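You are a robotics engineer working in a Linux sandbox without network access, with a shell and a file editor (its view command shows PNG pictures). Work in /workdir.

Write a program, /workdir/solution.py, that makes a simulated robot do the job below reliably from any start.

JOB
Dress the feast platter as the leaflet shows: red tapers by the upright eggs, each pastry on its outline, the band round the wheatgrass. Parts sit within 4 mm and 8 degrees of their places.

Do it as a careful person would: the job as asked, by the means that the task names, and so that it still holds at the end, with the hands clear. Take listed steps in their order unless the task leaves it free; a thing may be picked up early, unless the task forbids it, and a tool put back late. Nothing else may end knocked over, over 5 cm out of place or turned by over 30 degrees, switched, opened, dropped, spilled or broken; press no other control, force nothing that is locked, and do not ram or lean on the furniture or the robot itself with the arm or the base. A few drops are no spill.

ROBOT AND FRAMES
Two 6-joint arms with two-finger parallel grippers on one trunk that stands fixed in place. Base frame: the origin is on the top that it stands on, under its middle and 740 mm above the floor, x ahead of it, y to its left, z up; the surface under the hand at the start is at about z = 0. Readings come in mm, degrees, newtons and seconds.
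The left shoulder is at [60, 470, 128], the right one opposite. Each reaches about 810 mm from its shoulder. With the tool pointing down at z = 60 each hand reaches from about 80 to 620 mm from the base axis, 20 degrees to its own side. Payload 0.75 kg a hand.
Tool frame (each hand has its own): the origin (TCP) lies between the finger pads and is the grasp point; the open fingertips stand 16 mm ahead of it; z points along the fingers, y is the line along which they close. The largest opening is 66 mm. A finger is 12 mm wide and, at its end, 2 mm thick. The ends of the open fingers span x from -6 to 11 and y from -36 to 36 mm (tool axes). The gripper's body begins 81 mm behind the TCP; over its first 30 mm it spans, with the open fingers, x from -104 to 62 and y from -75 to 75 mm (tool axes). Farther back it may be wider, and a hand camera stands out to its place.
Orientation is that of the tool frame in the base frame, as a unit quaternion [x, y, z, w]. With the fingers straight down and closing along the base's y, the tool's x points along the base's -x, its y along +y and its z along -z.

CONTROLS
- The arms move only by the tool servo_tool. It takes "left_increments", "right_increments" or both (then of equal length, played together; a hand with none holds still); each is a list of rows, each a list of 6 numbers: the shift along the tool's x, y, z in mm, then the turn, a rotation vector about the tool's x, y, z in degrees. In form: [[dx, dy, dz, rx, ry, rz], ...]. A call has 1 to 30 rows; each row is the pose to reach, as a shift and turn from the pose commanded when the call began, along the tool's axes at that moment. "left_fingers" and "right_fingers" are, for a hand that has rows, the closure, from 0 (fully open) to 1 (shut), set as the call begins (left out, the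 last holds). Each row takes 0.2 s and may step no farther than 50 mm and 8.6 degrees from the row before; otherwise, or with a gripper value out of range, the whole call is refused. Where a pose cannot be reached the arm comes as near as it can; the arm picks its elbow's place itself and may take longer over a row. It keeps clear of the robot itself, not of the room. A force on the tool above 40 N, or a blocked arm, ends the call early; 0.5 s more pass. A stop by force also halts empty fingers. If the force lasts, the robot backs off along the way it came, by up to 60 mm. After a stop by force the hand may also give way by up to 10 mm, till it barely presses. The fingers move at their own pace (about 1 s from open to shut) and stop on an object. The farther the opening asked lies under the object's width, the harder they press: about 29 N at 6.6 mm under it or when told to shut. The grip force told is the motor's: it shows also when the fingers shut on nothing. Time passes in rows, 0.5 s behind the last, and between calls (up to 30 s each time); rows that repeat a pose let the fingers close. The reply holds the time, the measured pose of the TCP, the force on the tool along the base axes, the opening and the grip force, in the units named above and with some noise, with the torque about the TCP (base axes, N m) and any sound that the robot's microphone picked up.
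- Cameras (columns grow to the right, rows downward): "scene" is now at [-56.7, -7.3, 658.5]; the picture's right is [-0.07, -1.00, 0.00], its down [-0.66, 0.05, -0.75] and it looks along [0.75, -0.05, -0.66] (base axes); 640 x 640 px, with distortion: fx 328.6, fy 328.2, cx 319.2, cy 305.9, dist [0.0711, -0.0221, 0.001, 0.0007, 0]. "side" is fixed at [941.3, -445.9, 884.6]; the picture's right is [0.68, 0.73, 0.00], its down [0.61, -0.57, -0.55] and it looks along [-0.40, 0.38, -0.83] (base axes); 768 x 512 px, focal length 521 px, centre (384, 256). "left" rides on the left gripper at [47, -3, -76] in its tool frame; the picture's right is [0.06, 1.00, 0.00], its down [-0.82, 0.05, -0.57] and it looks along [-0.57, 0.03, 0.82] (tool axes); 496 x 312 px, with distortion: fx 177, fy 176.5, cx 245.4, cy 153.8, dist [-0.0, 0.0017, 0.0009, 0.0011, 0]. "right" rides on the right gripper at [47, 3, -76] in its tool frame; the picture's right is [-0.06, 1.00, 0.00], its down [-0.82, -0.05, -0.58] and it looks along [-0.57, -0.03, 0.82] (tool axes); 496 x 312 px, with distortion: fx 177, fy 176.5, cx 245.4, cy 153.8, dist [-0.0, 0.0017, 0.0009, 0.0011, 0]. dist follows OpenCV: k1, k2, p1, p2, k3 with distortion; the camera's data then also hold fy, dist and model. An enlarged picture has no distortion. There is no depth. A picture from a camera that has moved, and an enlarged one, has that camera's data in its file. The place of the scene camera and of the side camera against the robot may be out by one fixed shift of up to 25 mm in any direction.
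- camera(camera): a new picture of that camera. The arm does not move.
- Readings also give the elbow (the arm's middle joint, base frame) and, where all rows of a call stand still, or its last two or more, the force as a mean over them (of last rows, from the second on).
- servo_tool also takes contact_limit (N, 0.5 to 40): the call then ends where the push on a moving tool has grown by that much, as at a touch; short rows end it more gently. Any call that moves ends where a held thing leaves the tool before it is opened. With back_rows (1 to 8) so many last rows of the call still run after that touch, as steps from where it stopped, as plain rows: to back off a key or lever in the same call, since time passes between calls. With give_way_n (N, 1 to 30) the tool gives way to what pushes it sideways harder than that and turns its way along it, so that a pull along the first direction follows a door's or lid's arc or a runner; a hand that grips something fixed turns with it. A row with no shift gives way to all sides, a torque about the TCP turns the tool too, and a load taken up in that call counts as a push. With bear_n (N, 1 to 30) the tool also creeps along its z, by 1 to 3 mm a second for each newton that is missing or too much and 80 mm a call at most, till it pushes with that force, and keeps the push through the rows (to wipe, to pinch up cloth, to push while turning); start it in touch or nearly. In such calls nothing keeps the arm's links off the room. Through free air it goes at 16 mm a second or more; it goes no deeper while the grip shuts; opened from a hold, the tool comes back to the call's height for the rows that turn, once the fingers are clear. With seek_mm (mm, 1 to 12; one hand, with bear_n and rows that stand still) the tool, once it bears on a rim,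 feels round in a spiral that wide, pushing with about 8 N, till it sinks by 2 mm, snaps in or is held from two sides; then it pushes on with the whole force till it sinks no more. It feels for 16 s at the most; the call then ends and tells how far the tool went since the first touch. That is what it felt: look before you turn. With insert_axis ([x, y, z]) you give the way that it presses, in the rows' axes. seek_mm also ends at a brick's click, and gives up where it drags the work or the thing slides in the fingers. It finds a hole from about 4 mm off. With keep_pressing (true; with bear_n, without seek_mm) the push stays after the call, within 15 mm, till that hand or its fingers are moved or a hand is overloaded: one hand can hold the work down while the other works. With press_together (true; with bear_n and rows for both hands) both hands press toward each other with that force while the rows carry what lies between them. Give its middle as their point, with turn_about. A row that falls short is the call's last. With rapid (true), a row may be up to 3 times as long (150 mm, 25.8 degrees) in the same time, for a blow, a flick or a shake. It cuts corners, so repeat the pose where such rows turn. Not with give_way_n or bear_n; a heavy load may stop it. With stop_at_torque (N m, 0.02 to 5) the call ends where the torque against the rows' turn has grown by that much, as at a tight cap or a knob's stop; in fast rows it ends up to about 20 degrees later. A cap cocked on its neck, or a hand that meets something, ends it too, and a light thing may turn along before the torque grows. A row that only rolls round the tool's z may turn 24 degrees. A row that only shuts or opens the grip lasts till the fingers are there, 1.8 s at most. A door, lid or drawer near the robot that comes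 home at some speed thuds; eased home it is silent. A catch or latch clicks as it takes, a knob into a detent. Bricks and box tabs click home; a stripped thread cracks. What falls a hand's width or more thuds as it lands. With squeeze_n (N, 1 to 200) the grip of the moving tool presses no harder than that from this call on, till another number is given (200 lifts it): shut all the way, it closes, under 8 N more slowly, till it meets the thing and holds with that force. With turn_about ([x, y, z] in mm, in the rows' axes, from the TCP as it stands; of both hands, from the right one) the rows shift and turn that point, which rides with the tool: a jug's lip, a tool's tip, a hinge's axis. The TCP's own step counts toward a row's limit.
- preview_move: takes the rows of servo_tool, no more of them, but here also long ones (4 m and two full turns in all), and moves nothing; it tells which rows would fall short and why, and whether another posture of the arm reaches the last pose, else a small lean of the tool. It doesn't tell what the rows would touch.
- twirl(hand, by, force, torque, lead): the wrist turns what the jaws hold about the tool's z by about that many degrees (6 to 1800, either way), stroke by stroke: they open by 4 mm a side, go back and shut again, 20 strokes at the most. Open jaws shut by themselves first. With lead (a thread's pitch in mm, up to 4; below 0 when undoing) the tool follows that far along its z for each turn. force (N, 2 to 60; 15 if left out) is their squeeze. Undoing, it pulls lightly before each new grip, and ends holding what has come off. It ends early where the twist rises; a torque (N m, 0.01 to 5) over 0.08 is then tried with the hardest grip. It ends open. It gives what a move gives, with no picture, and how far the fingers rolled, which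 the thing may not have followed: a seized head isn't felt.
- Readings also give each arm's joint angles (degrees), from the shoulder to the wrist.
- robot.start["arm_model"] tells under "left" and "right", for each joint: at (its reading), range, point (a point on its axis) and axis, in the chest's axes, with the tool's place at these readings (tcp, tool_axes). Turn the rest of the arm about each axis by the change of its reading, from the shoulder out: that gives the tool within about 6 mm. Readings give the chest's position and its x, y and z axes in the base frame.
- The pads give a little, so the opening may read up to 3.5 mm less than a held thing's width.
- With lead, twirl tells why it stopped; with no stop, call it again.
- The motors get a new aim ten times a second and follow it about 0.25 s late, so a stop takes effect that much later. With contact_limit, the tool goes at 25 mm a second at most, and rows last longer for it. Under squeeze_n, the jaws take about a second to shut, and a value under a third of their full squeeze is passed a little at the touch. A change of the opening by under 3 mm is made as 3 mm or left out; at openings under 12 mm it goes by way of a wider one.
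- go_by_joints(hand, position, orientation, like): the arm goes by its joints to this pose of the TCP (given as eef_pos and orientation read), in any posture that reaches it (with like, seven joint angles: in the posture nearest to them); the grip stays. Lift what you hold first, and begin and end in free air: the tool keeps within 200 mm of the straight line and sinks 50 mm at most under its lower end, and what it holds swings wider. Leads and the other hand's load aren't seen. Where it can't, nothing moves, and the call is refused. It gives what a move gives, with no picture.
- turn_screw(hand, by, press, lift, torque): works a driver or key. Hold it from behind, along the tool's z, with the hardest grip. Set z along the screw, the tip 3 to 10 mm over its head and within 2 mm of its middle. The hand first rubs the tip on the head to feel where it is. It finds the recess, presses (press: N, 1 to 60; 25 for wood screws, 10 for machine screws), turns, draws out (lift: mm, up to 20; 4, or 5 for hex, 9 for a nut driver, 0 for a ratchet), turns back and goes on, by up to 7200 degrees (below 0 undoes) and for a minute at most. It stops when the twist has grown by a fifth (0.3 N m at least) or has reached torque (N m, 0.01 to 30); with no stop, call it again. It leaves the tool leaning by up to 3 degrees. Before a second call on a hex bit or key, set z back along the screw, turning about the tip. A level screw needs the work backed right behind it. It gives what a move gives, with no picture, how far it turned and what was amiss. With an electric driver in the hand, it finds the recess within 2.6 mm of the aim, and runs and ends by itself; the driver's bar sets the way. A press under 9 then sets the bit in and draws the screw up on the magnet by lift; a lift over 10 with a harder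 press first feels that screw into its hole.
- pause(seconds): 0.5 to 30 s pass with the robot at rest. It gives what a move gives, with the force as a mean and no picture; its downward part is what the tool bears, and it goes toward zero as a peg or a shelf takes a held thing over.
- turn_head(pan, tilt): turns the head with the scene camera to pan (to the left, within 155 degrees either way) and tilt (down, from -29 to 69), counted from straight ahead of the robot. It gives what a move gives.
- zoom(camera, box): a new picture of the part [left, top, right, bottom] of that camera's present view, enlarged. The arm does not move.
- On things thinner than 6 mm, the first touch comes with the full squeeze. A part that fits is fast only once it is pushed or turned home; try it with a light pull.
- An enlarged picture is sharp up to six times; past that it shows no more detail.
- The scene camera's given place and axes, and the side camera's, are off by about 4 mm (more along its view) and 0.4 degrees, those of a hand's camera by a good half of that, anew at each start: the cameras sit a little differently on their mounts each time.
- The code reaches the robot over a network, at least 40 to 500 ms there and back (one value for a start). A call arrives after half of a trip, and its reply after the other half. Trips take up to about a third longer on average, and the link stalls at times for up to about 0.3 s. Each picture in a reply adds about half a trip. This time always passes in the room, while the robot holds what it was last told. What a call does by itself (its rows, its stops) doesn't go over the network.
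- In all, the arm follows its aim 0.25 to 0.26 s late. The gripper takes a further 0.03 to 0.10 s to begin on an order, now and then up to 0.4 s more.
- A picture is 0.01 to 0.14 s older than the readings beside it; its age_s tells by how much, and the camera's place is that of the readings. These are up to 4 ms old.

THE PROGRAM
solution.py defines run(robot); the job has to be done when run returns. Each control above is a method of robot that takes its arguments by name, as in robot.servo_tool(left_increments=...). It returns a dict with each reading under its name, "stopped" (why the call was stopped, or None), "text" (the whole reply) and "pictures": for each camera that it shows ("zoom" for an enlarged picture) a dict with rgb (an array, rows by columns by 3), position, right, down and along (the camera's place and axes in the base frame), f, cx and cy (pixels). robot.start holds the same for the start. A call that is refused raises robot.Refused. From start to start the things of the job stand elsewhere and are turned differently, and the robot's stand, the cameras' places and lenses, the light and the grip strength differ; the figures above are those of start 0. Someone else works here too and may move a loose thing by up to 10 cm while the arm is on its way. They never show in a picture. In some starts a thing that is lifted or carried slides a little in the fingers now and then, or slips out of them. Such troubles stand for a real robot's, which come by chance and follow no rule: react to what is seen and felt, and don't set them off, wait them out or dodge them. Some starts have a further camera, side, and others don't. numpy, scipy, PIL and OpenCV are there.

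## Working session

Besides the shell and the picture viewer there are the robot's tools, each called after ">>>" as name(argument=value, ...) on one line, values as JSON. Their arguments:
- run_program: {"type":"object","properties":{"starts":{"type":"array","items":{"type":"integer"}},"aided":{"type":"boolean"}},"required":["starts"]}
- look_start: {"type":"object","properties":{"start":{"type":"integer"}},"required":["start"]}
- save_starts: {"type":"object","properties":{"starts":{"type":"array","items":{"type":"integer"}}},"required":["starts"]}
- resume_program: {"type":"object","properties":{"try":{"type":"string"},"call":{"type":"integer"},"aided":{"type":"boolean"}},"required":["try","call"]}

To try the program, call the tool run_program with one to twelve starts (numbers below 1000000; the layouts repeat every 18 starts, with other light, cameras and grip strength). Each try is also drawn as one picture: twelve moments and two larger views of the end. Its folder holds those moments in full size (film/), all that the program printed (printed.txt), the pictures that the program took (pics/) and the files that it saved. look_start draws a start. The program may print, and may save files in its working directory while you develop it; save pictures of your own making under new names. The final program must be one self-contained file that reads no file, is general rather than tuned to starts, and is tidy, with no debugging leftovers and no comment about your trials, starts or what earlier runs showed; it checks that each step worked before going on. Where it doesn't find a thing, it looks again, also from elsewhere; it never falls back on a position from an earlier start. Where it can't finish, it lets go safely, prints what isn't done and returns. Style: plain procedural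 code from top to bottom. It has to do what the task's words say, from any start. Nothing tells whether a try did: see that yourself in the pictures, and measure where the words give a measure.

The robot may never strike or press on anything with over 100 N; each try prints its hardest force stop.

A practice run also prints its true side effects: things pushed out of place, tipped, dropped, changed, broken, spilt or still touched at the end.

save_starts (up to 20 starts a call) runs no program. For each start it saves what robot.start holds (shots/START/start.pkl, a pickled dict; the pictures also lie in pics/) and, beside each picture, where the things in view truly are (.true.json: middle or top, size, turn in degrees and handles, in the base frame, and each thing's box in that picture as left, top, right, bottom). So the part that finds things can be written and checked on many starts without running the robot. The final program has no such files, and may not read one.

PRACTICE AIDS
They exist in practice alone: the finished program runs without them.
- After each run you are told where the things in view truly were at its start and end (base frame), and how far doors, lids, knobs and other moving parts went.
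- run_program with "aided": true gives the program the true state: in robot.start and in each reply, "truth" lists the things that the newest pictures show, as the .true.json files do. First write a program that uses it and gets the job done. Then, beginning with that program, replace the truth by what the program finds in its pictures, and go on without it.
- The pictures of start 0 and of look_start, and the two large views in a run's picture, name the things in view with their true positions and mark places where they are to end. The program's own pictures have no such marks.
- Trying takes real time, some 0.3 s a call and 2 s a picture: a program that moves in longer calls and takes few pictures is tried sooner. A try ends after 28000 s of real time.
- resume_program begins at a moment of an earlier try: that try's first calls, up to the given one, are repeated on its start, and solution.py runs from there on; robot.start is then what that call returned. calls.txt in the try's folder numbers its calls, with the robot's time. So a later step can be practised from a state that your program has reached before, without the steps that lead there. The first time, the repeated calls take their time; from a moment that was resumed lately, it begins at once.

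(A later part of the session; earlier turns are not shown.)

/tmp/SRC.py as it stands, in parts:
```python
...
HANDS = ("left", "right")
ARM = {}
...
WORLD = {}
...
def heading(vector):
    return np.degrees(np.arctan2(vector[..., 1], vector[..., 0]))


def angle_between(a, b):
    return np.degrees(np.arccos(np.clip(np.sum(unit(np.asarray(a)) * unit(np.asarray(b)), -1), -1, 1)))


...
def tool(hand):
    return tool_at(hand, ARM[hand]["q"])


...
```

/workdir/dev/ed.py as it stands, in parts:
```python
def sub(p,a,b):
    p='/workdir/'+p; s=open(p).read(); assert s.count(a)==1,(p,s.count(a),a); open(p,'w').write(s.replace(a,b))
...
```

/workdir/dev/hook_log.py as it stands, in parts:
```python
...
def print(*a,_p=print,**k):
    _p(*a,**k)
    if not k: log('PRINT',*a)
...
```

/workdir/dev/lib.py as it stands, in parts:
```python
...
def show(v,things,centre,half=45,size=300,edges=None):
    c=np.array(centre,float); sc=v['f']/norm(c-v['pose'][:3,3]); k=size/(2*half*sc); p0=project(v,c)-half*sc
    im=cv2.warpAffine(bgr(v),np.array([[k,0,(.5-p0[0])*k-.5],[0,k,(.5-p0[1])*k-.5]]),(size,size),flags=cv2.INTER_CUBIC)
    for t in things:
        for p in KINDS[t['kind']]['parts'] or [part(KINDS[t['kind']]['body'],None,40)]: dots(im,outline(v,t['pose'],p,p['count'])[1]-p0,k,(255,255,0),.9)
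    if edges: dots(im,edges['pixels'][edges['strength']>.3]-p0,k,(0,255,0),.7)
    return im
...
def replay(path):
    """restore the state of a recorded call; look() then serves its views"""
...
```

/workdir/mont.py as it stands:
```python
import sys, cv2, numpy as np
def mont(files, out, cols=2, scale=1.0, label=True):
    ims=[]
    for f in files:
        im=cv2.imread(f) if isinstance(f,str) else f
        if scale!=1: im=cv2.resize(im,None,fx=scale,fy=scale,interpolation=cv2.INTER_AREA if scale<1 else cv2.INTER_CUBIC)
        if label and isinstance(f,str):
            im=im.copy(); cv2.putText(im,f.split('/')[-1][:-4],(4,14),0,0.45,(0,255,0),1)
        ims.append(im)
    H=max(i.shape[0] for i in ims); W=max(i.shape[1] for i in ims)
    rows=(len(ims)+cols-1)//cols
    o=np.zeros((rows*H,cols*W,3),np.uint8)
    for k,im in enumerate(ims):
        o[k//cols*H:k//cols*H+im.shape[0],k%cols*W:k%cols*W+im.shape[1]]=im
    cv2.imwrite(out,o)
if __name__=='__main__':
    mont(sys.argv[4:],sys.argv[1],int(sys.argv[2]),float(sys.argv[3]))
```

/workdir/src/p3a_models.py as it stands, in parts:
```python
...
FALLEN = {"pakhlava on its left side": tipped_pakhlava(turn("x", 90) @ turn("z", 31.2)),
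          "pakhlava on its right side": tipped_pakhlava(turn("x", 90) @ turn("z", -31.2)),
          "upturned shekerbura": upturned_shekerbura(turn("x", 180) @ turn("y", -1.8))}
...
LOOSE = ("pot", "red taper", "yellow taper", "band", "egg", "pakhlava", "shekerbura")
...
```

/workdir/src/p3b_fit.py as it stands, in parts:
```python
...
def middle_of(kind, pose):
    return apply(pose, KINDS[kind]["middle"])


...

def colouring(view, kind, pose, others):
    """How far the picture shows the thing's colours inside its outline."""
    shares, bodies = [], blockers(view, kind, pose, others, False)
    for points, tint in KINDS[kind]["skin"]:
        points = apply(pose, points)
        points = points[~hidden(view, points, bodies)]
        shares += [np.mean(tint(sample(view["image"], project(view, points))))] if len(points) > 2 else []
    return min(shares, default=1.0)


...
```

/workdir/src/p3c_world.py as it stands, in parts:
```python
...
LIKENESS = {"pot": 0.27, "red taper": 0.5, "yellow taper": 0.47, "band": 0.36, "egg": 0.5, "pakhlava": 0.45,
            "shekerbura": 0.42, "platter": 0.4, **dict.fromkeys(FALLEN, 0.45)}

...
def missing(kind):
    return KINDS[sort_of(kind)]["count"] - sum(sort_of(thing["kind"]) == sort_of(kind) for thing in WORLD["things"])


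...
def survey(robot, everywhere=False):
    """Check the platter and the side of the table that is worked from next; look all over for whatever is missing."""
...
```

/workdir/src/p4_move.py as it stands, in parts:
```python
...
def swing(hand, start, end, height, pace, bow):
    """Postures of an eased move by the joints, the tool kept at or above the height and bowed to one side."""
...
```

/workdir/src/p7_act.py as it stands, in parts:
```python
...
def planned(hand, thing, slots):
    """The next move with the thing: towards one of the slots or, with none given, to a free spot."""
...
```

```bash
cd /workdir && cat dev/lib.py dev/t_survey.py dev/hook_log.py dev/hook_skew.py dev/ed.py dev/t_plan.py dev/t_far.py dev/t_route.py dev/brief.sh dev/seg.sh
```

```text
import sys,pickle,time,glob,json,os; sys.path[:0]=['/workdir/dev','/workdir']
import numpy as np
SRC=''.join(open(f).read() for f in sorted(glob.glob('/workdir/src/p*.py')))
exec(compile(SRC,'SRC','exec'))
open('/tmp/SRC.py','w').write(SRC)
from base import unpack
from mont import mont
np.set_printoptions(precision=1,suppress=True,linewidth=190)
class R: pass
DATA={0:'006_start0',1:'006_start1',**{s:'009_start%d'%s for s in (3,5,6,7,8,9,11,13,15,17)}}
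def view_of(v):
    v=dict(v); v['image']=cv2.imdecode(v['png'],1).astype(np.float32)*v['gain']
    if 'arms' not in v: v['arms']=[FINGER_FACES@inv(v['tool']@np.diag([1,k,1,1])@shift(y=33)) for k in (1,-1)] if 'tool' in v else []
    return v
def refloor(views=()):
    for k,v in dict(mirages=[],abandoned=[],doubt=0,home=WORLD['platter']).items(): WORLD.setdefault(k,v)
    D=shift(z=FLOOR-WORLD['platter'][2,3])
    if D[2,3]==0: return
    WORLD['platter']=D@WORLD['platter']; WORLD['scene']=D@WORLD['scene']
    for h in HANDS: ARM[h]['base']=D@ARM[h]['base']
    for t in WORLD.get('things',[]):
        if on_platter(t['pose']): t['pose']=D@t['pose']
    for v in list(views)+[t['view'] for t in WORLD.get('things',[]) if 'view' in t]:
        v['pose']=D@v['pose']; v['arms']=[p@inv(D) for p in v['arms']]
        if 'tool' in v: v['tool']=D@v['tool']
def load(s):
    d=pickle.load(open('/workdir/runs/%s/data.pkl'%DATA[s],'rb'))
    for k,st in (('ARM',ARM),('WORLD',WORLD),('LENS',LENS)): st.clear(); st.update(d[k])
    d['scene']=[view_of(v) for v in d['scene']]; d['hand']=[(n,c,view_of(v)) for n,c,v in d['hand']]
    refloor(d['scene']+[x[2] for x in d['hand']])
    return d
def bgr(v,k=1): 
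    im=np.uint8(np.clip(np.nan_to_num(v['image'] if isinstance(v,dict) else v),0,255))[...,::-1].copy()
    return im if k==1 else cv2.resize(im,None,fx=k,fy=k,interpolation=cv2.INTER_CUBIC)
def dots(im,px,k=1,col=(0,255,0),r=1):
    for p in np.asarray(px).reshape(-1,2):
        if np.all(np.abs(p)<5000): cv2.circle(im,tuple(np.int32((p*k-.5)*16)),int(r*16),col,-1,cv2.LINE_AA,4)
    return im
def show(v,things,centre,half=45,size=300,edges=None):
    c=np.array(centre,float); sc=v['f']/norm(c-v['pose'][:3,3]); k=size/(2*half*sc); p0=project(v,c)-half*sc
    im=cv2.warpAffine(bgr(v),np.array([[k,0,(.5-p0[0])*k-.5],[0,k,(.5-p0[1])*k-.5]]),(size,size),flags=cv2.INTER_CUBIC)
    for t in things:
        for p in KINDS[t['kind']]['parts'] or [part(KINDS[t['kind']]['body'],None,40)]: dots(im,outline(v,t['pose'],p,p['count'])[1]-p0,k,(255,255,0),.9)
    if edges: dots(im,edges['pixels'][edges['strength']>.3]-p0,k,(0,255,0),.7)
    return im
def inview(v,c,m=20):
    p=project(v,np.array(c,float)); return np.all(p>m) and np.all(p<np.array(v['image'].shape[1::-1])-m) and apply(inv(v['pose']),c)[2]>30
def log(*a): pass
def furnish(d):
    global look
    keep=look; seq=iter([d['scene'][4],d['scene'][2],d['scene'][3]]*3); look=lambda *a,**k: next(seq)
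    WORLD.update(fixed=[],things=[]); find_furniture(None); look=keep
    for h in HANDS: ARM[h]['held']=None
NAME={'wheatgrass pot':'pot','red band':'band','feast egg':'egg','saffron pakhlava':'pakhlava','red taper':'red taper','yellow taper':'yellow taper'}
def replay(path):
    """restore the state of a recorded call; look() then serves its views"""
    global look
    r=pickle.load(open(path,'rb')); d=pickle.loads(r['state'])
    ARM.clear(); ARM.update(d['ARM']); WORLD.clear(); WORLD.update(d['WORLD'])
    for t in WORLD['things']:
        if 'view' in t: t['view']=view_of(t['view'])
    for h in HANDS:
        if ARM[h]['held'] is not None: ARM[h]['held']=WORLD['things'][ARM[h]['held']]
    r['args']=[WORLD['things'][a[1]] if isinstance(a,tuple) else a for a in d['args']]; r['off']=d['off']
    r['views']=[view_of(v) for v in r['views']]; refloor(r['views'])
    def look(robot,camera,points=None):
        c=[v for v in r['views'] if v['camera']==camera]
        if points is None or len(c)==1: return c[0]
        m=np.mean(points,0); return min(c,key=lambda v:norm(project(v,m)-np.array(v['image'].shape[1::-1])/2))
    return r
def truth_of(r,thing):
    c=[t for t in r['truth'] or [] if NAME.get(t['name'])==thing['kind']]; m=middle_of(thing['kind'],thing['pose'])
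    return min(c,key=lambda t:norm(np.array(t['centre'])+r['off']-m)) if c else None
# first survey of each run from scratch, against truth
exec(open('/workdir/dev/lib.py').read())
for d in sys.argv[1:]:
    r=replay(sorted(glob.glob(d+'/rec*_survey.pkl'))[0]); t0=time.time(); n=[0]
    keep=look
    def look(*a,**k): n[0]+=1; return keep(*a,**k)
    survey(None,True); out=[]
    for t in WORLD['things']:
        if on_platter(t['pose']): out.append('PLATTER '+t['kind'])
        if t['kind']=='shekerbura' or t['pose'][2,2]<.99 and t['kind']=='pakhlava': out.append('%s %s y%.0f t%.0f a%.2f'%(t['kind'][:3],t['pose'][:2,3].round(),heading(t['pose'][:3,0]),angle_between(t['pose'][:3,2],[0,0,1]),t['agreement']))
    print(d[-7:],'%.0fs'%(time.time()-t0),n,{k:missing(k) for k in LOOSE if missing(k)},' | '.join(out),flush=True)

import pickle,time,functools,traceback
np.set_printoptions(precision=1,suppress=True,linewidth=200)
_S=dict(calls=0,pics=0,truth=None,off=np.zeros(3),force=0,t=0)
_NAME={'wheatgrass pot':'pot','red band':'band','feast egg':'egg','saffron pakhlava':'pakhlava','red taper':'red taper','yellow taper':'yellow taper','copper feast platter':'platter'}
_W={}; _T0=time.time(); _MOVES=[]
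_LOG=open('log.txt','w')
def log(*a): print('%4d/%3d %4.0fs'%(_S['calls'],_S['pics'],_S['t']),*a,file=_LOG,flush=True)
class _Robot:
    def __init__(s,r): s.r=r; s.start=r.start; s.Refused=r.Refused
    def __getattr__(s,n):
        def f(**k):
            if n=='servo_tool' and _S.get('dump'): pass
            t0=time.time(); rep=getattr(s.r,n)(**k); _W[n]=_W.get(n,0)+time.time()-t0; _S['calls']+=1; _S['pics']+=n=='zoom'
            if rep.get('truth'): _S['truth']=rep['truth']
            if 'time' in rep: _S['t']=rep['time']; _S['rep']={a:b for a,b in rep.items() if a not in('pictures','truth')}
            if rep.get('stopped'): log('STOPPED',rep['stopped'])
            _S['text']=rep.get('text','')
            if n=='servo_tool' and ('short' in _S['text'] or 'reach' in _S['text']): log('TEXT',_S['text'][:300])
            if 'heard' in rep.get('text','') or 'sound' in rep.get('text',''): log('SOUND',[l for l in rep['text'].split('\n') if 'heard' in l or 'sound' in l])
            return rep
        return f
def _true(thing):
    if not _S['truth']: return ''
    c=[t for t in _S['truth'] if _NAME.get(t['name'],t['name'])==thing['kind']]
    m=middle_of(thing['kind'],thing['pose'])
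    if not c: return ''
    t=min(c,key=lambda t:norm(np.array(t['centre'])+_S['off']-m)); e=m-np.array(t['centre'])-_S['off']
    return ' err %s tilt %.0f/%s'%(e,angle_between(thing['pose'][:3,2],[0,0,1]),t.get('tilt')) if norm(e)<40 else ''
def _wrap(name,after=None,before=None):
    f=globals()[name]
    def g(*a,**k):
        pre=before(*a,**k) if before else None
        r=f(*a,**k)
        if after: after(r,pre,*a,**k)
        return r
    globals()[name]=g
def _lv(r,pre,robot):
    if robot.start.get('truth'): _S['off']=np.r_[WORLD['platter'][:2,3]-robot.start['truth'][0]['centre'][:2],0]
    log('platter',WORLD['platter'][:2,3],'off',_S['off'])
_wrap('level_world',_lv)
_wrap('calibrate',lambda r,p,robot,h:log('calibrated',h,ARM[h]['offsets']))
def _lean(T): return angle_between(T[:3,2],[0,0,-1])
_wrap('plan_move',lambda r,p,h,t,g:log(' plan',t['kind'],t['pose'][:3,3],'None' if r is None else ('lean %.0f %.0f open %s %s final %d'%(_lean(r['take']),_lean(r['put']),r['opening'],r['release'],r['final']),np.array(r['cost']).T.round(1).tolist())))
_wrap('inspect',lambda r,p,robot,h,t:log(' inspect change',to_row(inv(p)@t['pose']),_true(t)),lambda robot,h,t:t['pose'])
def _fh(r,p,robot,h,m):
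    t=ARM[h]['held']; d=t['in_hand']@inv(p)
    log('  held','SLID' if r else '',_S.pop('seen',''),'gap %.1f'%ARM[h]['gap'],'moved',middle_of(t['kind'],t['in_hand'])-middle_of(t['kind'],p),to_row(d)[3:],_true(t))
_wrap('has_slid',_fh,lambda robot,h,m:(_S.pop('seen',0),ARM[h]['held']['in_hand'])[1])
_wrap('sight_held',lambda x,p,*a:_S.update(seen=_S.get('seen','')+' %s%.2f/%.1f'%(x['view']['camera'][0],x['agreement'],x['visible'])))
_wrap('fingers',lambda r,p,robot,g,*a,**k:log('  fingers',{h:(round(float(g[h]),1),ARM[h]['gap'],_S['rep'][h+'_finger_force']) for h in g}))
_wrap('settle',lambda r,p,robot,h,*a,**k:log('  settle',r,'n',_S['calls']-p,'F',np.array(_S['rep'][h+'_contact_force'])),lambda *a,**k:_S['calls'])
def _lo(r,p,robot,h,goal,height,exp):
    t=ARM[h]['held']; log('  lower',height,r,t['pose'][:3,3]-goal[:3,3]-[0,0,height],'%.1f deg'%misplacement(t['kind'],t['pose'],goal)[1])
_wrap('lower',_lo)
def _fp(r,p,robot,*a):
    d=to_row(inv(p)@WORLD['platter'])[[0,1,5]]
    if norm(d)>0.5: log('  platter moved',d)
_wrap('find_platter',_fp,lambda *a:WORLD['platter'])
def _st(r,p,robot,a,g):
    log(' stroke %.0f got %.1f centre'%(a,r),WORLD['platter'][:2,3]-p[:2,3],[(round(heading(apply(p@g[h],PAD)-p[:3,3])%360),round(_lean(g[h]))) for h in HANDS])
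_wrap('stroke',_st,lambda *a:WORLD['platter'])
def _sv(r,p,robot,*a):
    out=[]
    for t in WORLD['things']:
        if on_platter(t['pose']) and t['kind'] in SLOTS:
            d,a=min(misplacement(t['kind'],t['pose'],WORLD['platter']@s) for s in SLOTS[t['kind']]); out.append('%s %.1f/%.0f'%(t['kind'][:3],d,a))
    log('survey missing',{k:missing(k) for k in LOOSE if missing(k)},'|',' '.join(out))
    _snap()
_wrap('survey',_sv)
def _snap():
    def bare(t): return {k:v for k,v in t.items() if k not in('view','edges')}
    pickle.dump(dict(ARM={h:dict(ARM[h],held=None) for h in HANDS},WORLD=dict(WORLD,things=[bare(t) for t in WORLD['things']]),LENS={k:dict(v,rgb=np.zeros(v['rgb'].shape[:2]+(0,))) for k,v in LENS.items()},off=_S['off']),open('state%04d.pkl'%_S['calls'],'wb'))
_wrap('advance',None,lambda robot,k:log('ADVANCE',k,'doubt %.1f'%WORLD['doubt']))
_wrap('pinch',None,lambda robot,h,t,m:log(' PINCH',t['kind'],t['pose'][:3,3],'yaw %.0f tilt %.0f'%(heading(t['pose'][:3,0]),angle_between(t['pose'][:3,2],[0,0,1])),'axis %.0f lean %.0f open %.0f'%(heading(m['take'][:3,1]),_lean(m['take']),m['opening'])))
_wrap('admit',lambda r,p,s:r and _S['calls']>150 and log(' admit',s['kind'],s['pose'][:3,3],'yaw %.0f tilt %.0f a %.2f'%(heading(s['pose'][:3,0]),angle_between(s['pose'][:3,2],[0,0,1]),s['agreement'])))
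_wrap('look_around',None,lambda robot,k:log('LOOK AROUND',k))
def print(*a,_p=print,**k):
    _p(*a,**k)
    if not k: log('PRINT',*a)
def _pl(r,p,robot,poses,**k):
    for h in poses: _MOVES.append((_S['calls'],h,_S.get('in','')=='settle',len(poses[h]),*p[h],link_angles(h,ARM[h]['sent']),ARM[h]['q'],ARM[h]['lag'].copy(),ARM[h]['held'] is not None))
_wrap('play',_pl,lambda robot,poses,**k:{h:(link_angles(h,ARM[h]['sent']),ARM[h]['q']) for h in poses})
_wrap('settle',lambda *a,**k:_S.update({'in':''}),lambda *a,**k:_S.update({'in':'settle'}))
_wrap('route',lambda r,p,h,g,o,b,load:load is not None and log('  route','None' if r is None else '%d rows top %.0f'%(len(r),max(tool_at(h,q)[2,3] for q in r))))
def _pack(v):
    v=dict(v); g=LENS[v['camera']]['gain']; v['gain']=g; v['png']=cv2.imencode('.png',np.uint8(np.clip(np.round(v.pop('image')/g),0,255)),[cv2.IMWRITE_PNG_COMPRESSION,1])[1]; return v
_VIEWS=[]
_wrap('look',lambda r,p,*a,**k:_VIEWS.append(r))
def _record(name):
    f=globals()[name]
    def g(robot,*a,**k):
        def bare(t): return {k:(_pack(v) if k=='view' else v) for k,v in t.items() if k!='edges' and (k!='view' or any(t is x for x in a))}
        idx=lambda t:None if t is None else [i for i,x in enumerate(WORLD['things']) if x is t][0]
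        d=pickle.dumps(dict(ARM={h:dict(ARM[h],held=idx(ARM[h]['held'])) for h in HANDS},WORLD=dict(WORLD,things=[bare(t) for t in WORLD['things']]),args=[('thing',idx(x)) if isinstance(x,dict) else x for x in a],off=_S['off']))
        n=len(_VIEWS); c=_S['calls']
        try: return f(robot,*a,**k)
        finally:
            pickle.dump(dict(state=d,views=[_pack(v) for v in _VIEWS[n:]],truth=_S['truth'],name=name),open('rec%04d_%s.pkl'%(c,name),'wb'))
            if name!='find_platter': _VIEWS.clear()
    globals()[name]=g
for _n in ('has_slid','inspect','survey','find_platter'): _record(_n)
_run=run
def run(robot):
    try: _run(_Robot(robot))
    except Exception: log(traceback.format_exc()); raise
    finally: log('END wall %.0f'%(time.time()-_T0),{k:round(v) for k,v in _W.items()}); pickle.dump(_MOVES,open('moves.pkl','wb')); pickle.dump(_S['truth'],open('truth.pkl','wb'))

def _trial(robot,thing,skew,roll,flat_high):
    kind=thing['kind']; h='left'
    chord={'shekerbura':36+skew*0.24,'pakhlava':34.2+skew*0.5}[kind]; opening=min(66,chord+12)
    def options():
        out=[]
        for sg,flip,ps,rs in itertools.product((1,-1),(0,180),(1,-1),(1,-1)):
            if kind=='shekerbura':
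                ax=sg*skew; pt=np.array([2.8-11.6*(skew/60)**2,7*sg*(skew/60)**2,0]); nat=0
            else:
                nat=sg*59; ax=sg*(59-skew); pt=np.zeros(3)
            pitch=ps*30; r=rs*roll
            pt[2]=2.8+np.abs([np.cos(np.radians(pitch)),*np.sin(np.radians([pitch,r]))])@[4,6,opening/2]
            G=grip(pt,ax-90+flip,pitch,r); a=heading(G[:3,2])
            if skew and abs(wrap(nat-a,180))>abs(wrap(ax-a,180)): continue
            if kind=='shekerbura' and roll and (G[0,2]<0)!=flat_high: continue
            T=thing['pose']@G; c=awkwardness(h,kind,T[None],ground(thing['pose'][:3,3],-20))[0]
            c+=np.abs(joints_for(h,T)-ARM[h]['q']).max()/100+20*(hand_room(T,opening,obstacles(thing))[0]<3)
            out.append((c,G))
        return min(out,key=lambda o:o[0])
    c,G=options()
    if c>15: log('TRIAL skip',kind,skew,roll,flat_high); return False
    travel(robot,h,shift(z=35)@thing['pose']@G,opening); inspect(robot,h,thing)
    before=thing['pose']; T=before@G
    descend(robot,h,T,35); fingers(robot,{h:0},3,rows=10); g0=ARM[h]['gap']
    thing['in_hand'],ARM[h]['held']=inv(tool(h))@thing['pose'],thing
    res='ok'; turn_=0; g1=0
    try:
        if not holding(h): raise Trouble('missed')
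        glide(robot,{h:shift(z=14)@T},6); glide(robot,{h:shift(-30,0,14)@T},15); glide(robot,{h:shift(z=14)@T},15); g1=ARM[h]['gap']
        if not holding(h): raise Trouble('lost')
        i0=thing['in_hand']; has_slid(robot,h,True); turn_=to_row(inv(i0)@thing['in_hand'])
        glide(robot,{h:shift(z=2)@T},6)
    except Trouble as t: res=str(t)[-70:-40] if len(str(t))>40 else str(t)
    fingers(robot,{h:opening},rows=6); ARM[h]['held']=None; forget(thing)
    glide(robot,{h:within_reach(h,shift(z=40)@tool(h))}); anchor(robot,h)
    travel(robot,h,PARK[h]); c=before[:3,3]
    search(look(robot,'scene',around(c,110)),kind,[c[:2]],False)
    new=[t for t in WORLD['things'] if t['kind']==kind and norm(t['pose'][:3,3]-c)<70 and not t.get('old')]
    d=to_row(inv(before)@twin(kind,new[0]['pose'],before)) if new else None
    log('TRIAL',kind[:3],'skew',skew,'roll',roll,'flat_high',int(flat_high),res,'gap %.1f %.1f'%(g0,g1),'inhand',turn_,'after',d,'ax %.0f'%wrap(heading(G[:3,1]),180))
    return True
def run(robot):
    robot=_Robot(robot); take_stock(robot); prepare(robot); WORLD['abandoned']=list(STEPS[:4]); survey(robot,True)
    rng=np.random.default_rng(int(robot.start['left_eef_pos'][0]*10))
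    M=[(s,r,f) for s in (0,30,45,60) for r in (0,10,15,20) for f in (True,False) if (s,r)!=(0,0)]
    P=[(s,r,False) for s in (0,14,28,40) for r in (0,12,20,28) if (s,r)!=(0,0)]
    for kind,L,n in (('shekerbura',M,18),('pakhlava',P,9)):
        T=[t for t in WORLD['things'] if t['kind']==kind]
        thing=min(T,key=lambda t:ease('left',kind,t['pose'],obstacles(t))+norm(t['pose'][:2,3]-[450,300])/100)
        for t in WORLD['things']: t['old']=t is not thing
        fresh=True; done=0
        for k in rng.permutation(len(L)):
            T=[t for t in WORLD['things'] if t['kind']==kind and not t.get('old')]
            if not T:
                park(robot); survey(robot,True); T=[t for t in WORLD['things'] if t['kind']==kind and not t.get('old')]
                if not T: break
            if fresh or downhill(kind,T[0]['pose']) is not None:
                if not attempt(robot,transfer,'left',T[0],[]): let_go(robot); continue
                fresh=False
            try: ok=_trial(robot,T[0],*L[k]); done+=ok
            except (Trouble,robot.Refused) as t: log('TRIAL trouble',t); let_go(robot)
            if done>=n: break
    park(robot); log('END')
def sub(p,a,b):
    p='/workdir/'+p; s=open(p).read(); assert s.count(a)==1,(p,s.count(a),a); open(p,'w').write(s.replace(a,b))
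def between(p,a,b,new):
    p='/workdir/'+p; s=open(p).read(); i=s.index(a); j=s.index(b,i) if b else len(s); open(p,'w').write(s[:i]+new+s[j:])
exec(open('/workdir/dev/lib.py').read())
W=pickle.load(open('dev/worlds18.pkl','rb'))
def setup(s):
    d=pickle.load(open('/workdir/runs/009_start3/data.pkl','rb')) if not ARM else None
    if d: ARM.update(d['ARM']); LENS.update(d['LENS'])
    import copy; WORLD.clear(); WORLD.update(copy.deepcopy(W[s]))
    for h in HANDS: ARM[h]['held']=None; ARM[h]['offsets']=np.zeros(6); ARM[h]['base']=np.eye(4); ARM[h]['q']=joints_for(h,PARK[h])
def lean(T): return angle_between(T[:3,2],[0,0,-1])
if __name__=='__main__':
  for s in map(int,sys.argv[1:]):
    setup(s); print('start',s)
    for kinds in STEPS:
        h=KINDS[kinds[0]]['hand']
        for n in range(20):
            sl=open_slots(kinds)
            if not sl: break
            balls=obstacles(); t0=time.time()
            es=[ease(h,k,WORLD['platter']@x,balls) for k,x in sl]
            if min(es)>4:
                k,x=sl[0]; a=heading(SHOULDER[h]-WORLD['platter'][:3,3])-heading((WORLD['platter']@x)[:3,3]-WORLD['platter'][:3,3])
                move_platter(WORLD['platter']@turn('z',a)); print('  turn',np.round(es,1)); continue
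            kind=sl[np.argmin(es)][0]; goals=[WORLD['platter']@x for (k,x),e in zip(sl,es) if k==kind and e<=4]
            T=[t for t in WORLD['things'] if t['kind']==kind and not in_place(t)]
            if not T: break
            t=min(T,key=lambda t:ease(h,kind,t['pose'],obstacles(t))); t1=time.time()
            p=plan_move(h,t,goals); t2=time.time()
            if p is None: print('  NO PLAN',kind,t['pose'][:3,3]); t['pose']=goals[0]; continue
            if len(p['cost'])>2 or sum(c[0] for c in p['cost'])+p['cost'][0][1]>5 or t2-t0>2: print('  ',kind,'d%.0f'%norm((t['pose'][:3,3]-SHOULDER[h])[:2]),'lean %.0f %.0f'%(lean(p['take']),lean(p['put'])),p['opening'],p['release'],np.array(p['cost']).T.round(1).tolist(),'%.1fs %.1fs'%(t1-t0,t2-t1))
            t['pose']=p['goal']
__name__='x'; exec(open('/workdir/dev/t_plan.py').read())
for s in range(18):
    setup(s); refloor(); out_=[]
    for kind in PASTRIES:
        T=[t for t in WORLD['things'] if t['kind']==kind]
        while T:
            E=[ease('left',kind,t['pose'],obstacles(t)) for t in T]; k=int(np.argmin(E)); t=T.pop(k)
            P=t['pose']; out=heading(P[:3,3]-SHOULDER['left']); d=norm((P[:3,3]-SHOULDER['left'])[:2])
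            if E[k]>3.5 or d>660:
                b=apply(inv(WORLD['boards'][0]),P[:3,3])
                print(s,kind[:3],P[:3,3],'d%.0f rel %.0f tilt %.0f ease %.1f'%(d,wrap(heading(P[:3,0])-out),angle_between(P[:3,2],[0,0,1]),E[k]),'board',b[:2],'edge %.0f'%table_edge(),flush=True)
            forget(t)
# re-plan the carry that follows each first has_slid after a take; print its top and what limits it
exec(open('/workdir/dev/lib.py').read())
def carries(dirs):
    for d in dirs:
        L=open(d+'/log.txt').read().split('\n')
        for i,l in enumerate(L):
            if ' route ' in l and 'rows' in l and ' plan ' in L[i-1] and 'final 1' in L[i-1] and ' held' in L[i-2] and 'fingers' in L[i-3]:
                c=int(l.split('/')[0]); f=[f for f in sorted(glob.glob(d+'/rec*_has_slid.pkl')) if int(f.split('rec')[1][:4])<c][-1]
                r=replay(f); h=r['args'][0]; t=ARM[h]['held']; t['pose']=tool(h)@t['in_hand']
                sl=open_slots([t['kind']]); costs=slot_costs(h,sl,0)
                try: m=planned(h,t,[s for (_,s),c in zip(sl,costs) if c<=max(EASY,costs.min())])
                except Trouble: continue
                yield f,h,t,m,float(l.split()[-1])
if __name__=='__main__':
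  out={}
  for f,h,t,m,old in carries(sys.argv[1:]):
    load=placed_balls(t['kind'],t['in_hand']); goal=shift(z=HANDLING[t['kind']]['rise'])@m['put']; t0=time.time()
    p=route(h,goal,ARM[h]['gap'],obstacles(),load); dt=time.time()-t0
    T=tool_at(h,np.array(p)); low=max(apply(x@t['in_hand'],KINDS[t['kind']]['body'])[:,2].min() for x in T)
    out.setdefault(t['kind'],[]).append(low)
    if low>70 and t['kind'] in PASTRIES:
        p0=swing(h,tool(h),goal,0,30); why=min(((room_at(h,q,ARM[h]['gap'],placed_balls(o['kind'],o['pose']),load),o['kind']) for q in p0 for o in scenery() if o['kind']!='board'),key=lambda x:x[0])
        print(f[5:30],t['kind'][:3],t['pose'][:2,3].round(),m['goal'][:2,3].round(),'old %.0f base %.0f rows %d %.1fs'%(old,low,len(p),dt),'%.0f %s'%why,'dq',(joints_for(h,goal)-ARM[h]['q']).round())
  for k,v in out.items(): print(k,len(v),np.percentile(v,[25,50,75,90,100]).round())
#!/bin/sh
# brief.sh RUN : condensed log
grep -E "PINCH|DROP|admit|LOOK|ADVANCE|stroke|PRINT|TEXT|SLID|STOPPED|SOUND|False|None$|END|final 0|lower .* (False)" /workdir/runs/$1/log.txt | cut -c1-170
#!/bin/sh
# seg.sh RUN FROM TO : log lines between two call numbers
awk -v a=$2 -v b=$3 '$1+0>=a && $1+0<=b' /workdir/runs/$1/log.txt | sed -E 's/(survey missing [^|]*)\|.*(.{70})$/\1|..\2/; s/ +/ /g; s/; the commanded pose is now the measured one//' | cut -c1-${4:-190}
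```

```bash
cd /workdir && cat > /tmp/t1.py <<'E'
exec(open('/workdir/dev/lib.py').read())
_adm=admit
def admit(seen):
    r=_adm(seen)
    if seen['agreement']>0.25: print('  ',r,seen['kind'],seen['pose'][:3,3],'yaw %.0f tilt %.0f a %.2f vis %.2f col %.2f'%(heading(seen['pose'][:3,0]),angle_between(seen['pose'][:3,2],[0,0,1]),seen['agreement'],seen['visible'],seen['colouring']),flush=True)
    return r
for k in FALLEN: LIKENESS[k]=float(sys.argv[2])
r=replay(sys.argv[1]); WORLD['doubt']=2; WORLD['mirages']=[]; t0=time.time()
print({k:missing(k) for k in LOOSE if missing(k)}); survey(None,True); print(time.time()-t0,{k:missing(k) for k in LOOSE if missing(k)})
for t in WORLD['things']:
    if t['kind'] in FALLEN:
        cv2.imwrite('/tmp/o_%s.png'%sys.argv[3],np.hstack([show(t['view'],[],middle_of(t['kind'],t['pose']),60,500),show(t['view'],[t],middle_of(t['kind'],t['pose']),60,500)]))
        for h in HANDS: ARM[h]['held']=None
        t0=time.time(); m=planned('left',t,[]); print(time.time()-t0, m and {k:v for k,v in m.items() if k in('cost','opening','release')}, m and [angle_between(m[k][:3,2],[0,0,-1]) for k in ('take','put')])
E
(python3 /tmp/t1.py runs/017_start16/rec0825_survey.pkl 0.55 a > /tmp/a.txt 2>&1 &  python3 /tmp/t1.py runs/017_start12/rec0840_survey.pkl 0.55 b > /tmp/b.txt 2>&1; wait); cat /tmp/a.txt /tmp/b.txt
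```

```text
{'shekerbura': 1}
   False shekerbura [424.4 472.7   9. ] yaw -9 tilt 16 a 0.31 vis 1.00 col 0.74
   False shekerbura [399.9 601.7  -0.1] yaw -12 tilt 3 a 0.30 vis 1.00 col 1.00
   False shekerbura [588.    9.3  21.6] yaw 87 tilt 30 a 0.27 vis 0.66 col 0.00
   False shekerbura [603.1 -18.9  18.7] yaw 129 tilt 29 a 0.57 vis 0.52 col 0.26
   False shekerbura [611.6  -1.6   5. ] yaw 133 tilt 0 a 0.28 vis 0.44 col 0.08
   False shekerbura [691.  -38.6   9.8] yaw 17 tilt 15 a 0.30 vis 0.99 col 0.55
   False shekerbura [420.2 466.8   0. ] yaw -13 tilt 1 a 0.29 vis 1.00 col 1.00
   False shekerbura [385.8 589.4  19.7] yaw -78 tilt 40 a 0.33 vis 1.00 col 0.92
   False shekerbura [587.2  -6.4   5. ] yaw 89 tilt 0 a 0.25 vis 0.46 col 0.00
   False shekerbura [573.2 -10.8  18.1] yaw 137 tilt 40 a 0.45 vis 0.34 col 0.03
   False shekerbura [595.1  -6.1  15.2] yaw 165 tilt 27 a 0.28 vis 0.57 col 0.15
   False upturned shekerbura [364.  451.1   5.4] yaw 87 tilt 14 a 0.39 vis 1.00 col 0.97
   False upturned shekerbura [583.  364.2   9.9] yaw -89 tilt 1 a 0.42 vis 1.00 col 1.00
   False shekerbura [424.4 472.7   9. ] yaw -9 tilt 16 a 0.31 vis 1.00 col 0.74
   False upturned shekerbura [368.4 363.   10. ] yaw -90 tilt 0 a 0.42 vis 1.00 col 1.00
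   False upturned shekerbura [352.2 447.5   0. ] yaw 91 tilt 0 a 0.36 vis 1.00 col 1.00
   False upturned shekerbura [583.1 364.2  10. ] yaw -89 tilt 1 a 0.42 vis 1.00 col 1.00
   True upturned shekerbura [574.9 222.   10.1] yaw 31 tilt 0 a 0.75 vis 1.00 col 1.00
71.34430718421936 {}
0.2242717742919922 {'opening': np.int64(66), 'release': np.int64(66), 'cost': [(np.float64(3.8), np.float64(0.0)), (np.float64(2.6), np.float64(0.0))]} [np.float64(60.17533366737484), np.float64(55.99999999999999)]
{'pakhlava': 1}
   False pakhlava [523.8  22.3   5.7] yaw 150 tilt 2 a 0.31 vis 0.62 col 0.00
   False pakhlava [590.1 -88.1   5. ] yaw -157 tilt 0 a 0.38 vis 0.52 col 0.00
   False pakhlava [587.1 -82.   18.6] yaw 171 tilt 43 a 0.38 vis 0.63 col 0.87
   False pakhlava [369.4 -43.9  19.5] yaw 126 tilt 27 a 0.95 vis 0.01 col 1.00
   False pakhlava [ 415.5 -132.8    5.1] yaw 119 tilt 2 a 0.35 vis 0.74 col 0.05
   False pakhlava [589.7 -88.5   5.1] yaw -157 tilt 1 a 0.43 vis 0.59 col 0.00
   False pakhlava [ 556.4 -129.4    5.5] yaw 19 tilt 1 a 0.35 vis 0.31 col 0.02
   False pakhlava [588.5 -81.4  18.1] yaw -140 tilt 43 a 0.40 vis 0.53 col 0.93
   False pakhlava [597.9 150.7   3.1] yaw -23 tilt 9 a 0.25 vis 1.00 col 0.38
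   False pakhlava [523.   22.1   5.6] yaw 150 tilt 2 a 0.29 vis 0.67 col 0.00
   False pakhlava [382.  -55.2   5. ] yaw -82 tilt 0 a 0.67 vis 0.02 col 1.00
   False pakhlava [390.1  -2.2  14. ] yaw 125 tilt 27 a 0.31 vis 0.22 col 0.14
   False pakhlava [589.6 -88.3   5.1] yaw -157 tilt 1 a 0.41 vis 0.55 col 0.00
   False pakhlava [ 415.2 -133.     5.1] yaw 119 tilt 2 a 0.38 vis 0.73 col 0.04
   False pakhlava [ 556.  -128.7    5.2] yaw 16 tilt 0 a 0.36 vis 0.32 col 0.00
   False pakhlava on its left side [743.7 310.5   0. ] yaw -89 tilt 0 a 0.27 vis 0.66 col 1.00
   False pakhlava on its right side [660.8 308.2   4.7] yaw -4 tilt 26 a 0.39 vis 0.61 col 1.00
   False pakhlava on its left side [678.1 312.8   0. ] yaw -180 tilt 0 a 0.30 vis 0.54 col 1.00
   False pakhlava on its left side [661.  307.8   4.8] yaw 176 tilt 27 a 0.40 vis 0.61 col 1.00
   True pakhlava on its left side [594.7 149.6  -0. ] yaw -7 tilt 0 a 0.61 vis 1.00 col 1.00
51.09716200828552 {}
0.22720742225646973 {'opening': np.float64(50.5), 'release': np.float64(50.5), 'cost': [(np.float64(1.2), np.float64(0.308641975308642)), (np.float64(2.1), np.float64(0.308641975308642))]} [np.float64(25.360116455256975), np.float64(47.66083460562507)]
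```

```bash
cd /workdir && python3 - <<'E'
import sys; sys.path.insert(0,'dev')
from ed import *
sub('src/p3c_world.py','"shekerbura": 0.42, "platter": 0.4, **dict.fromkeys(FALLEN, 0.45)}','"shekerbura": 0.42, "platter": 0.4, **dict.fromkeys(FALLEN, 0.57), "upturned shekerbura": 0.62}')
sub('dev/t_route.py','swing(h,tool(h),goal,0,30)','swing(h,tool(h),goal,0,30,0)')
E
(python3 dev/t_survey.py runs/017_start{0,3,6,7,9,10,11,12,14,15,16,17} runs/018_start{1,2,4,5,8,13} > /tmp/a.txt 2>&1 &  python3 dev/t_far.py > /tmp/b.txt 2>&1; python3 dev/t_route.py runs/017_start{0,3,6,7,11,14} > /tmp/c.txt 2>&1; wait); cat /tmp/a.txt /tmp/b.txt /tmp/c.txt
```

```text
_start0 9s [5] {} she [664. 349.] y-75 t0 a0.84 | she [573. 291.] y171 t0 a0.77 | she [679. 175.] y16 t0 a0.89
_start3 9s [5] {} she [626. 355.] y35 t1 a0.84 | she [700. 226.] y-52 t0 a0.85 | she [595. 196.] y87 t0 a0.81
_start6 7s [5] {} she [629. 295.] y-8 t1 a0.81 | she [678. 379.] y72 t10 a0.73 | she [385. 268.] y-120 t1 a0.35
_start7 7s [4] {} she [637. 407.] y86 t0 a0.81 | she [613. 346.] y71 t10 a0.75 | she [606. 241.] y29 t12 a0.71
_start9 9s [5] {} pak [646. 192.] y-97 t22 a0.41 | she [593. 368.] y90 t0 a0.81 | she [576. 256.] y-6 t0 a0.77 | she [652. 297.] y142 t14 a0.73
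start10 10s [5] {} she [603. 284.] y-13 t0 a0.76 | she [626. 355.] y92 t0 a0.85 | she [690. 207.] y148 t25 a0.55
start11 5s [3] {} she [607. 330.] y90 t0 a0.85 | she [607. 255.] y89 t0 a0.83 | she [667. 409.] y-130 t13 a0.73
start12 11s [5] {} she [688. 315.] y121 t0 a0.86 | she [571. 309.] y-133 t0 a0.76 | she [636. 218.] y-7 t21 a0.67
start14 7s [5] {} she [607. 365.] y90 t0 a0.79 | she [701. 353.] y166 t0 a0.70 | she [573. 290.] y166 t0 a0.71
start15 12s [5] {} she [578. 334.] y30 t0 a0.81 | she [662. 330.] y176 t1 a0.80 | she [620. 200.] y-17 t1 a0.84
start16 10s [5] {} pak [659. 194.] y163 t10 a0.79 | she [619. 360.] y158 t1 a0.84 | she [615. 273.] y127 t1 a0.88 | she [564. 175.] y-129 t1 a0.82
start17 10s [5] {} she [706. 327.] y-121 t0 a0.81 | she [599. 289.] y-84 t0 a0.84 | she [636. 231.] y-86 t1 a0.87
_start1 10s [5] {} she [705. 362.] y100 t0 a0.86 | she [641. 270.] y8 t1 a0.87 | she [594. 196.] y89 t0 a0.84
_start2 8s [5] {} she [578. 353.] y4 t0 a0.80 | she [602. 269.] y89 t0 a0.78 | she [627. 191.] y11 t1 a0.87
_start4 8s [5] {} she [588. 284.] y89 t0 a0.84 | she [679. 331.] y0 t0 a0.84 | she [599. 215.] y155 t1 a0.79
_start5 8s [5] {} pak [660. 374.] y140 t18 a0.55 | she [683. 281.] y-28 t1 a0.76 | she [604. 290.] y89 t0 a0.78 | she [604. 215.] y89 t0 a0.77
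_start8 9s [5] {} she [659. 283.] y9 t0 a0.89 | she [554. 364.] y-67 t0 a0.84 | she [609. 180.] y80 t1 a0.82
start13 11s [5] {} she [687. 324.] y-85 t0 a0.84 | she [550. 263.] y-179 t0 a0.75 | she [672. 238.] y179 t5 a0.82
0 she [679.8 175.9  -0.2] d686 rel 42 tilt 0 ease 3.1 board [ 195.1 -103.5] edge 712
3 she [701.3 226.3  -0.1] d686 rel -31 tilt 0 ease 5.3 board [203.7 -39.4] edge 729
4 pak [683.3 190.5   0.2] d683 rel -132 tilt 0 ease 1.5 board [194.4 -91.6] edge 718
4 she [680.1 331.4   0. ] d635 rel 13 tilt 0 ease 4.1 board [190.4  49.3] edge 718
5 she [683.7 282.1  -0.4] d651 rel -11 tilt 0 ease 6.5 board [178.4  -5.4] edge 732
6 she [695.6 247.9   0.2] d673 rel 13 tilt 1 ease 5.8 board [191.8 -41.5] edge 734
10 she [704.7 206.8   3.5] d696 rel 4 tilt 8 ease inf board [169.8 -76.1] edge 737
12 she [633.7 216.6   9.2] d627 rel 14 tilt 25 ease 6.4 board [149.5 -65.9] edge 716
13 she [675.6 239.5   0.2] d657 rel -160 tilt 0 ease 4.0 board [190.8 -32.2] edge 715
14 pak [692.6 197.9   0.2] d689 rel 24 tilt 0 ease 1.7 board [184.7 -90.8] edge 738
14 she [700.8 353.1   0.1] d651 rel 176 tilt 0 ease 5.9 board [193.   64.4] edge 738
15 pak [688.5 182.1   0. ] d691 rel 103 tilt 0 ease 8.0 board [194.1 -90.6] edge 724
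15 she [621.4 200.5   9. ] d623 rel 8 tilt 1 ease 4.1 board [127.1 -71.9] edge 724
15 she [662.3 330.5   0.5] d618 rel -171 tilt 2 ease inf board [168.8  57.9] edge 724
16 pak [664.1 194.8   5.1] d664 rel -174 tilt 9 ease 1.5 board [168.8 -81.2] edge 725
16 pak [689.4 278.4   0. ] d658 rel -76 tilt 0 ease 5.4 board [194.7   2.2] edge 725
17 she [706.5 327.6   0.2] d662 rel -109 tilt 0 ease 1.1 board [193.8  49.7] edge 742
017_start7/rec0495_has_sl pak [358. 408.] [353. -12.] old 160 base 84 rows 32 0.4s -13 red taper dq [ 47.  47. -78.  -2.  27. -54.]
017_start7/rec0845_has_sl she [416. 293.] [370. -59.] old 146 base 76 rows 34 0.6s -10 red taper dq [ 22.  16. -25.  18. -32. -97.]
017_start11/rec0685_has_s pak [521. 377.] [430. -14.] old 138 base 76 rows 33 0.8s -15 red taper dq [ 45.  21. -38. -10.   2. 128.]
017_start14/rec0924_has_s she [418. 290.] [ 433. -101.] old 145 base 76 rows 48 1.1s -21 pakhlava dq [  23.   17.  -29.    9.  -54. -151.]
pot 6 [93. 93. 95. 95. 95.]
band 6 [121. 121. 121. 124. 126.]
yellow taper 18 [ 71.  76. 115. 126. 145.]
red taper 18 [ 69.  70.  77. 114. 129.]
egg 18 [ 52.  55.  60. 114. 115.]
pakhlava 36 [44. 50. 55. 58. 84.]
shekerbura 18 [42. 46. 61. 71. 76.]
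```

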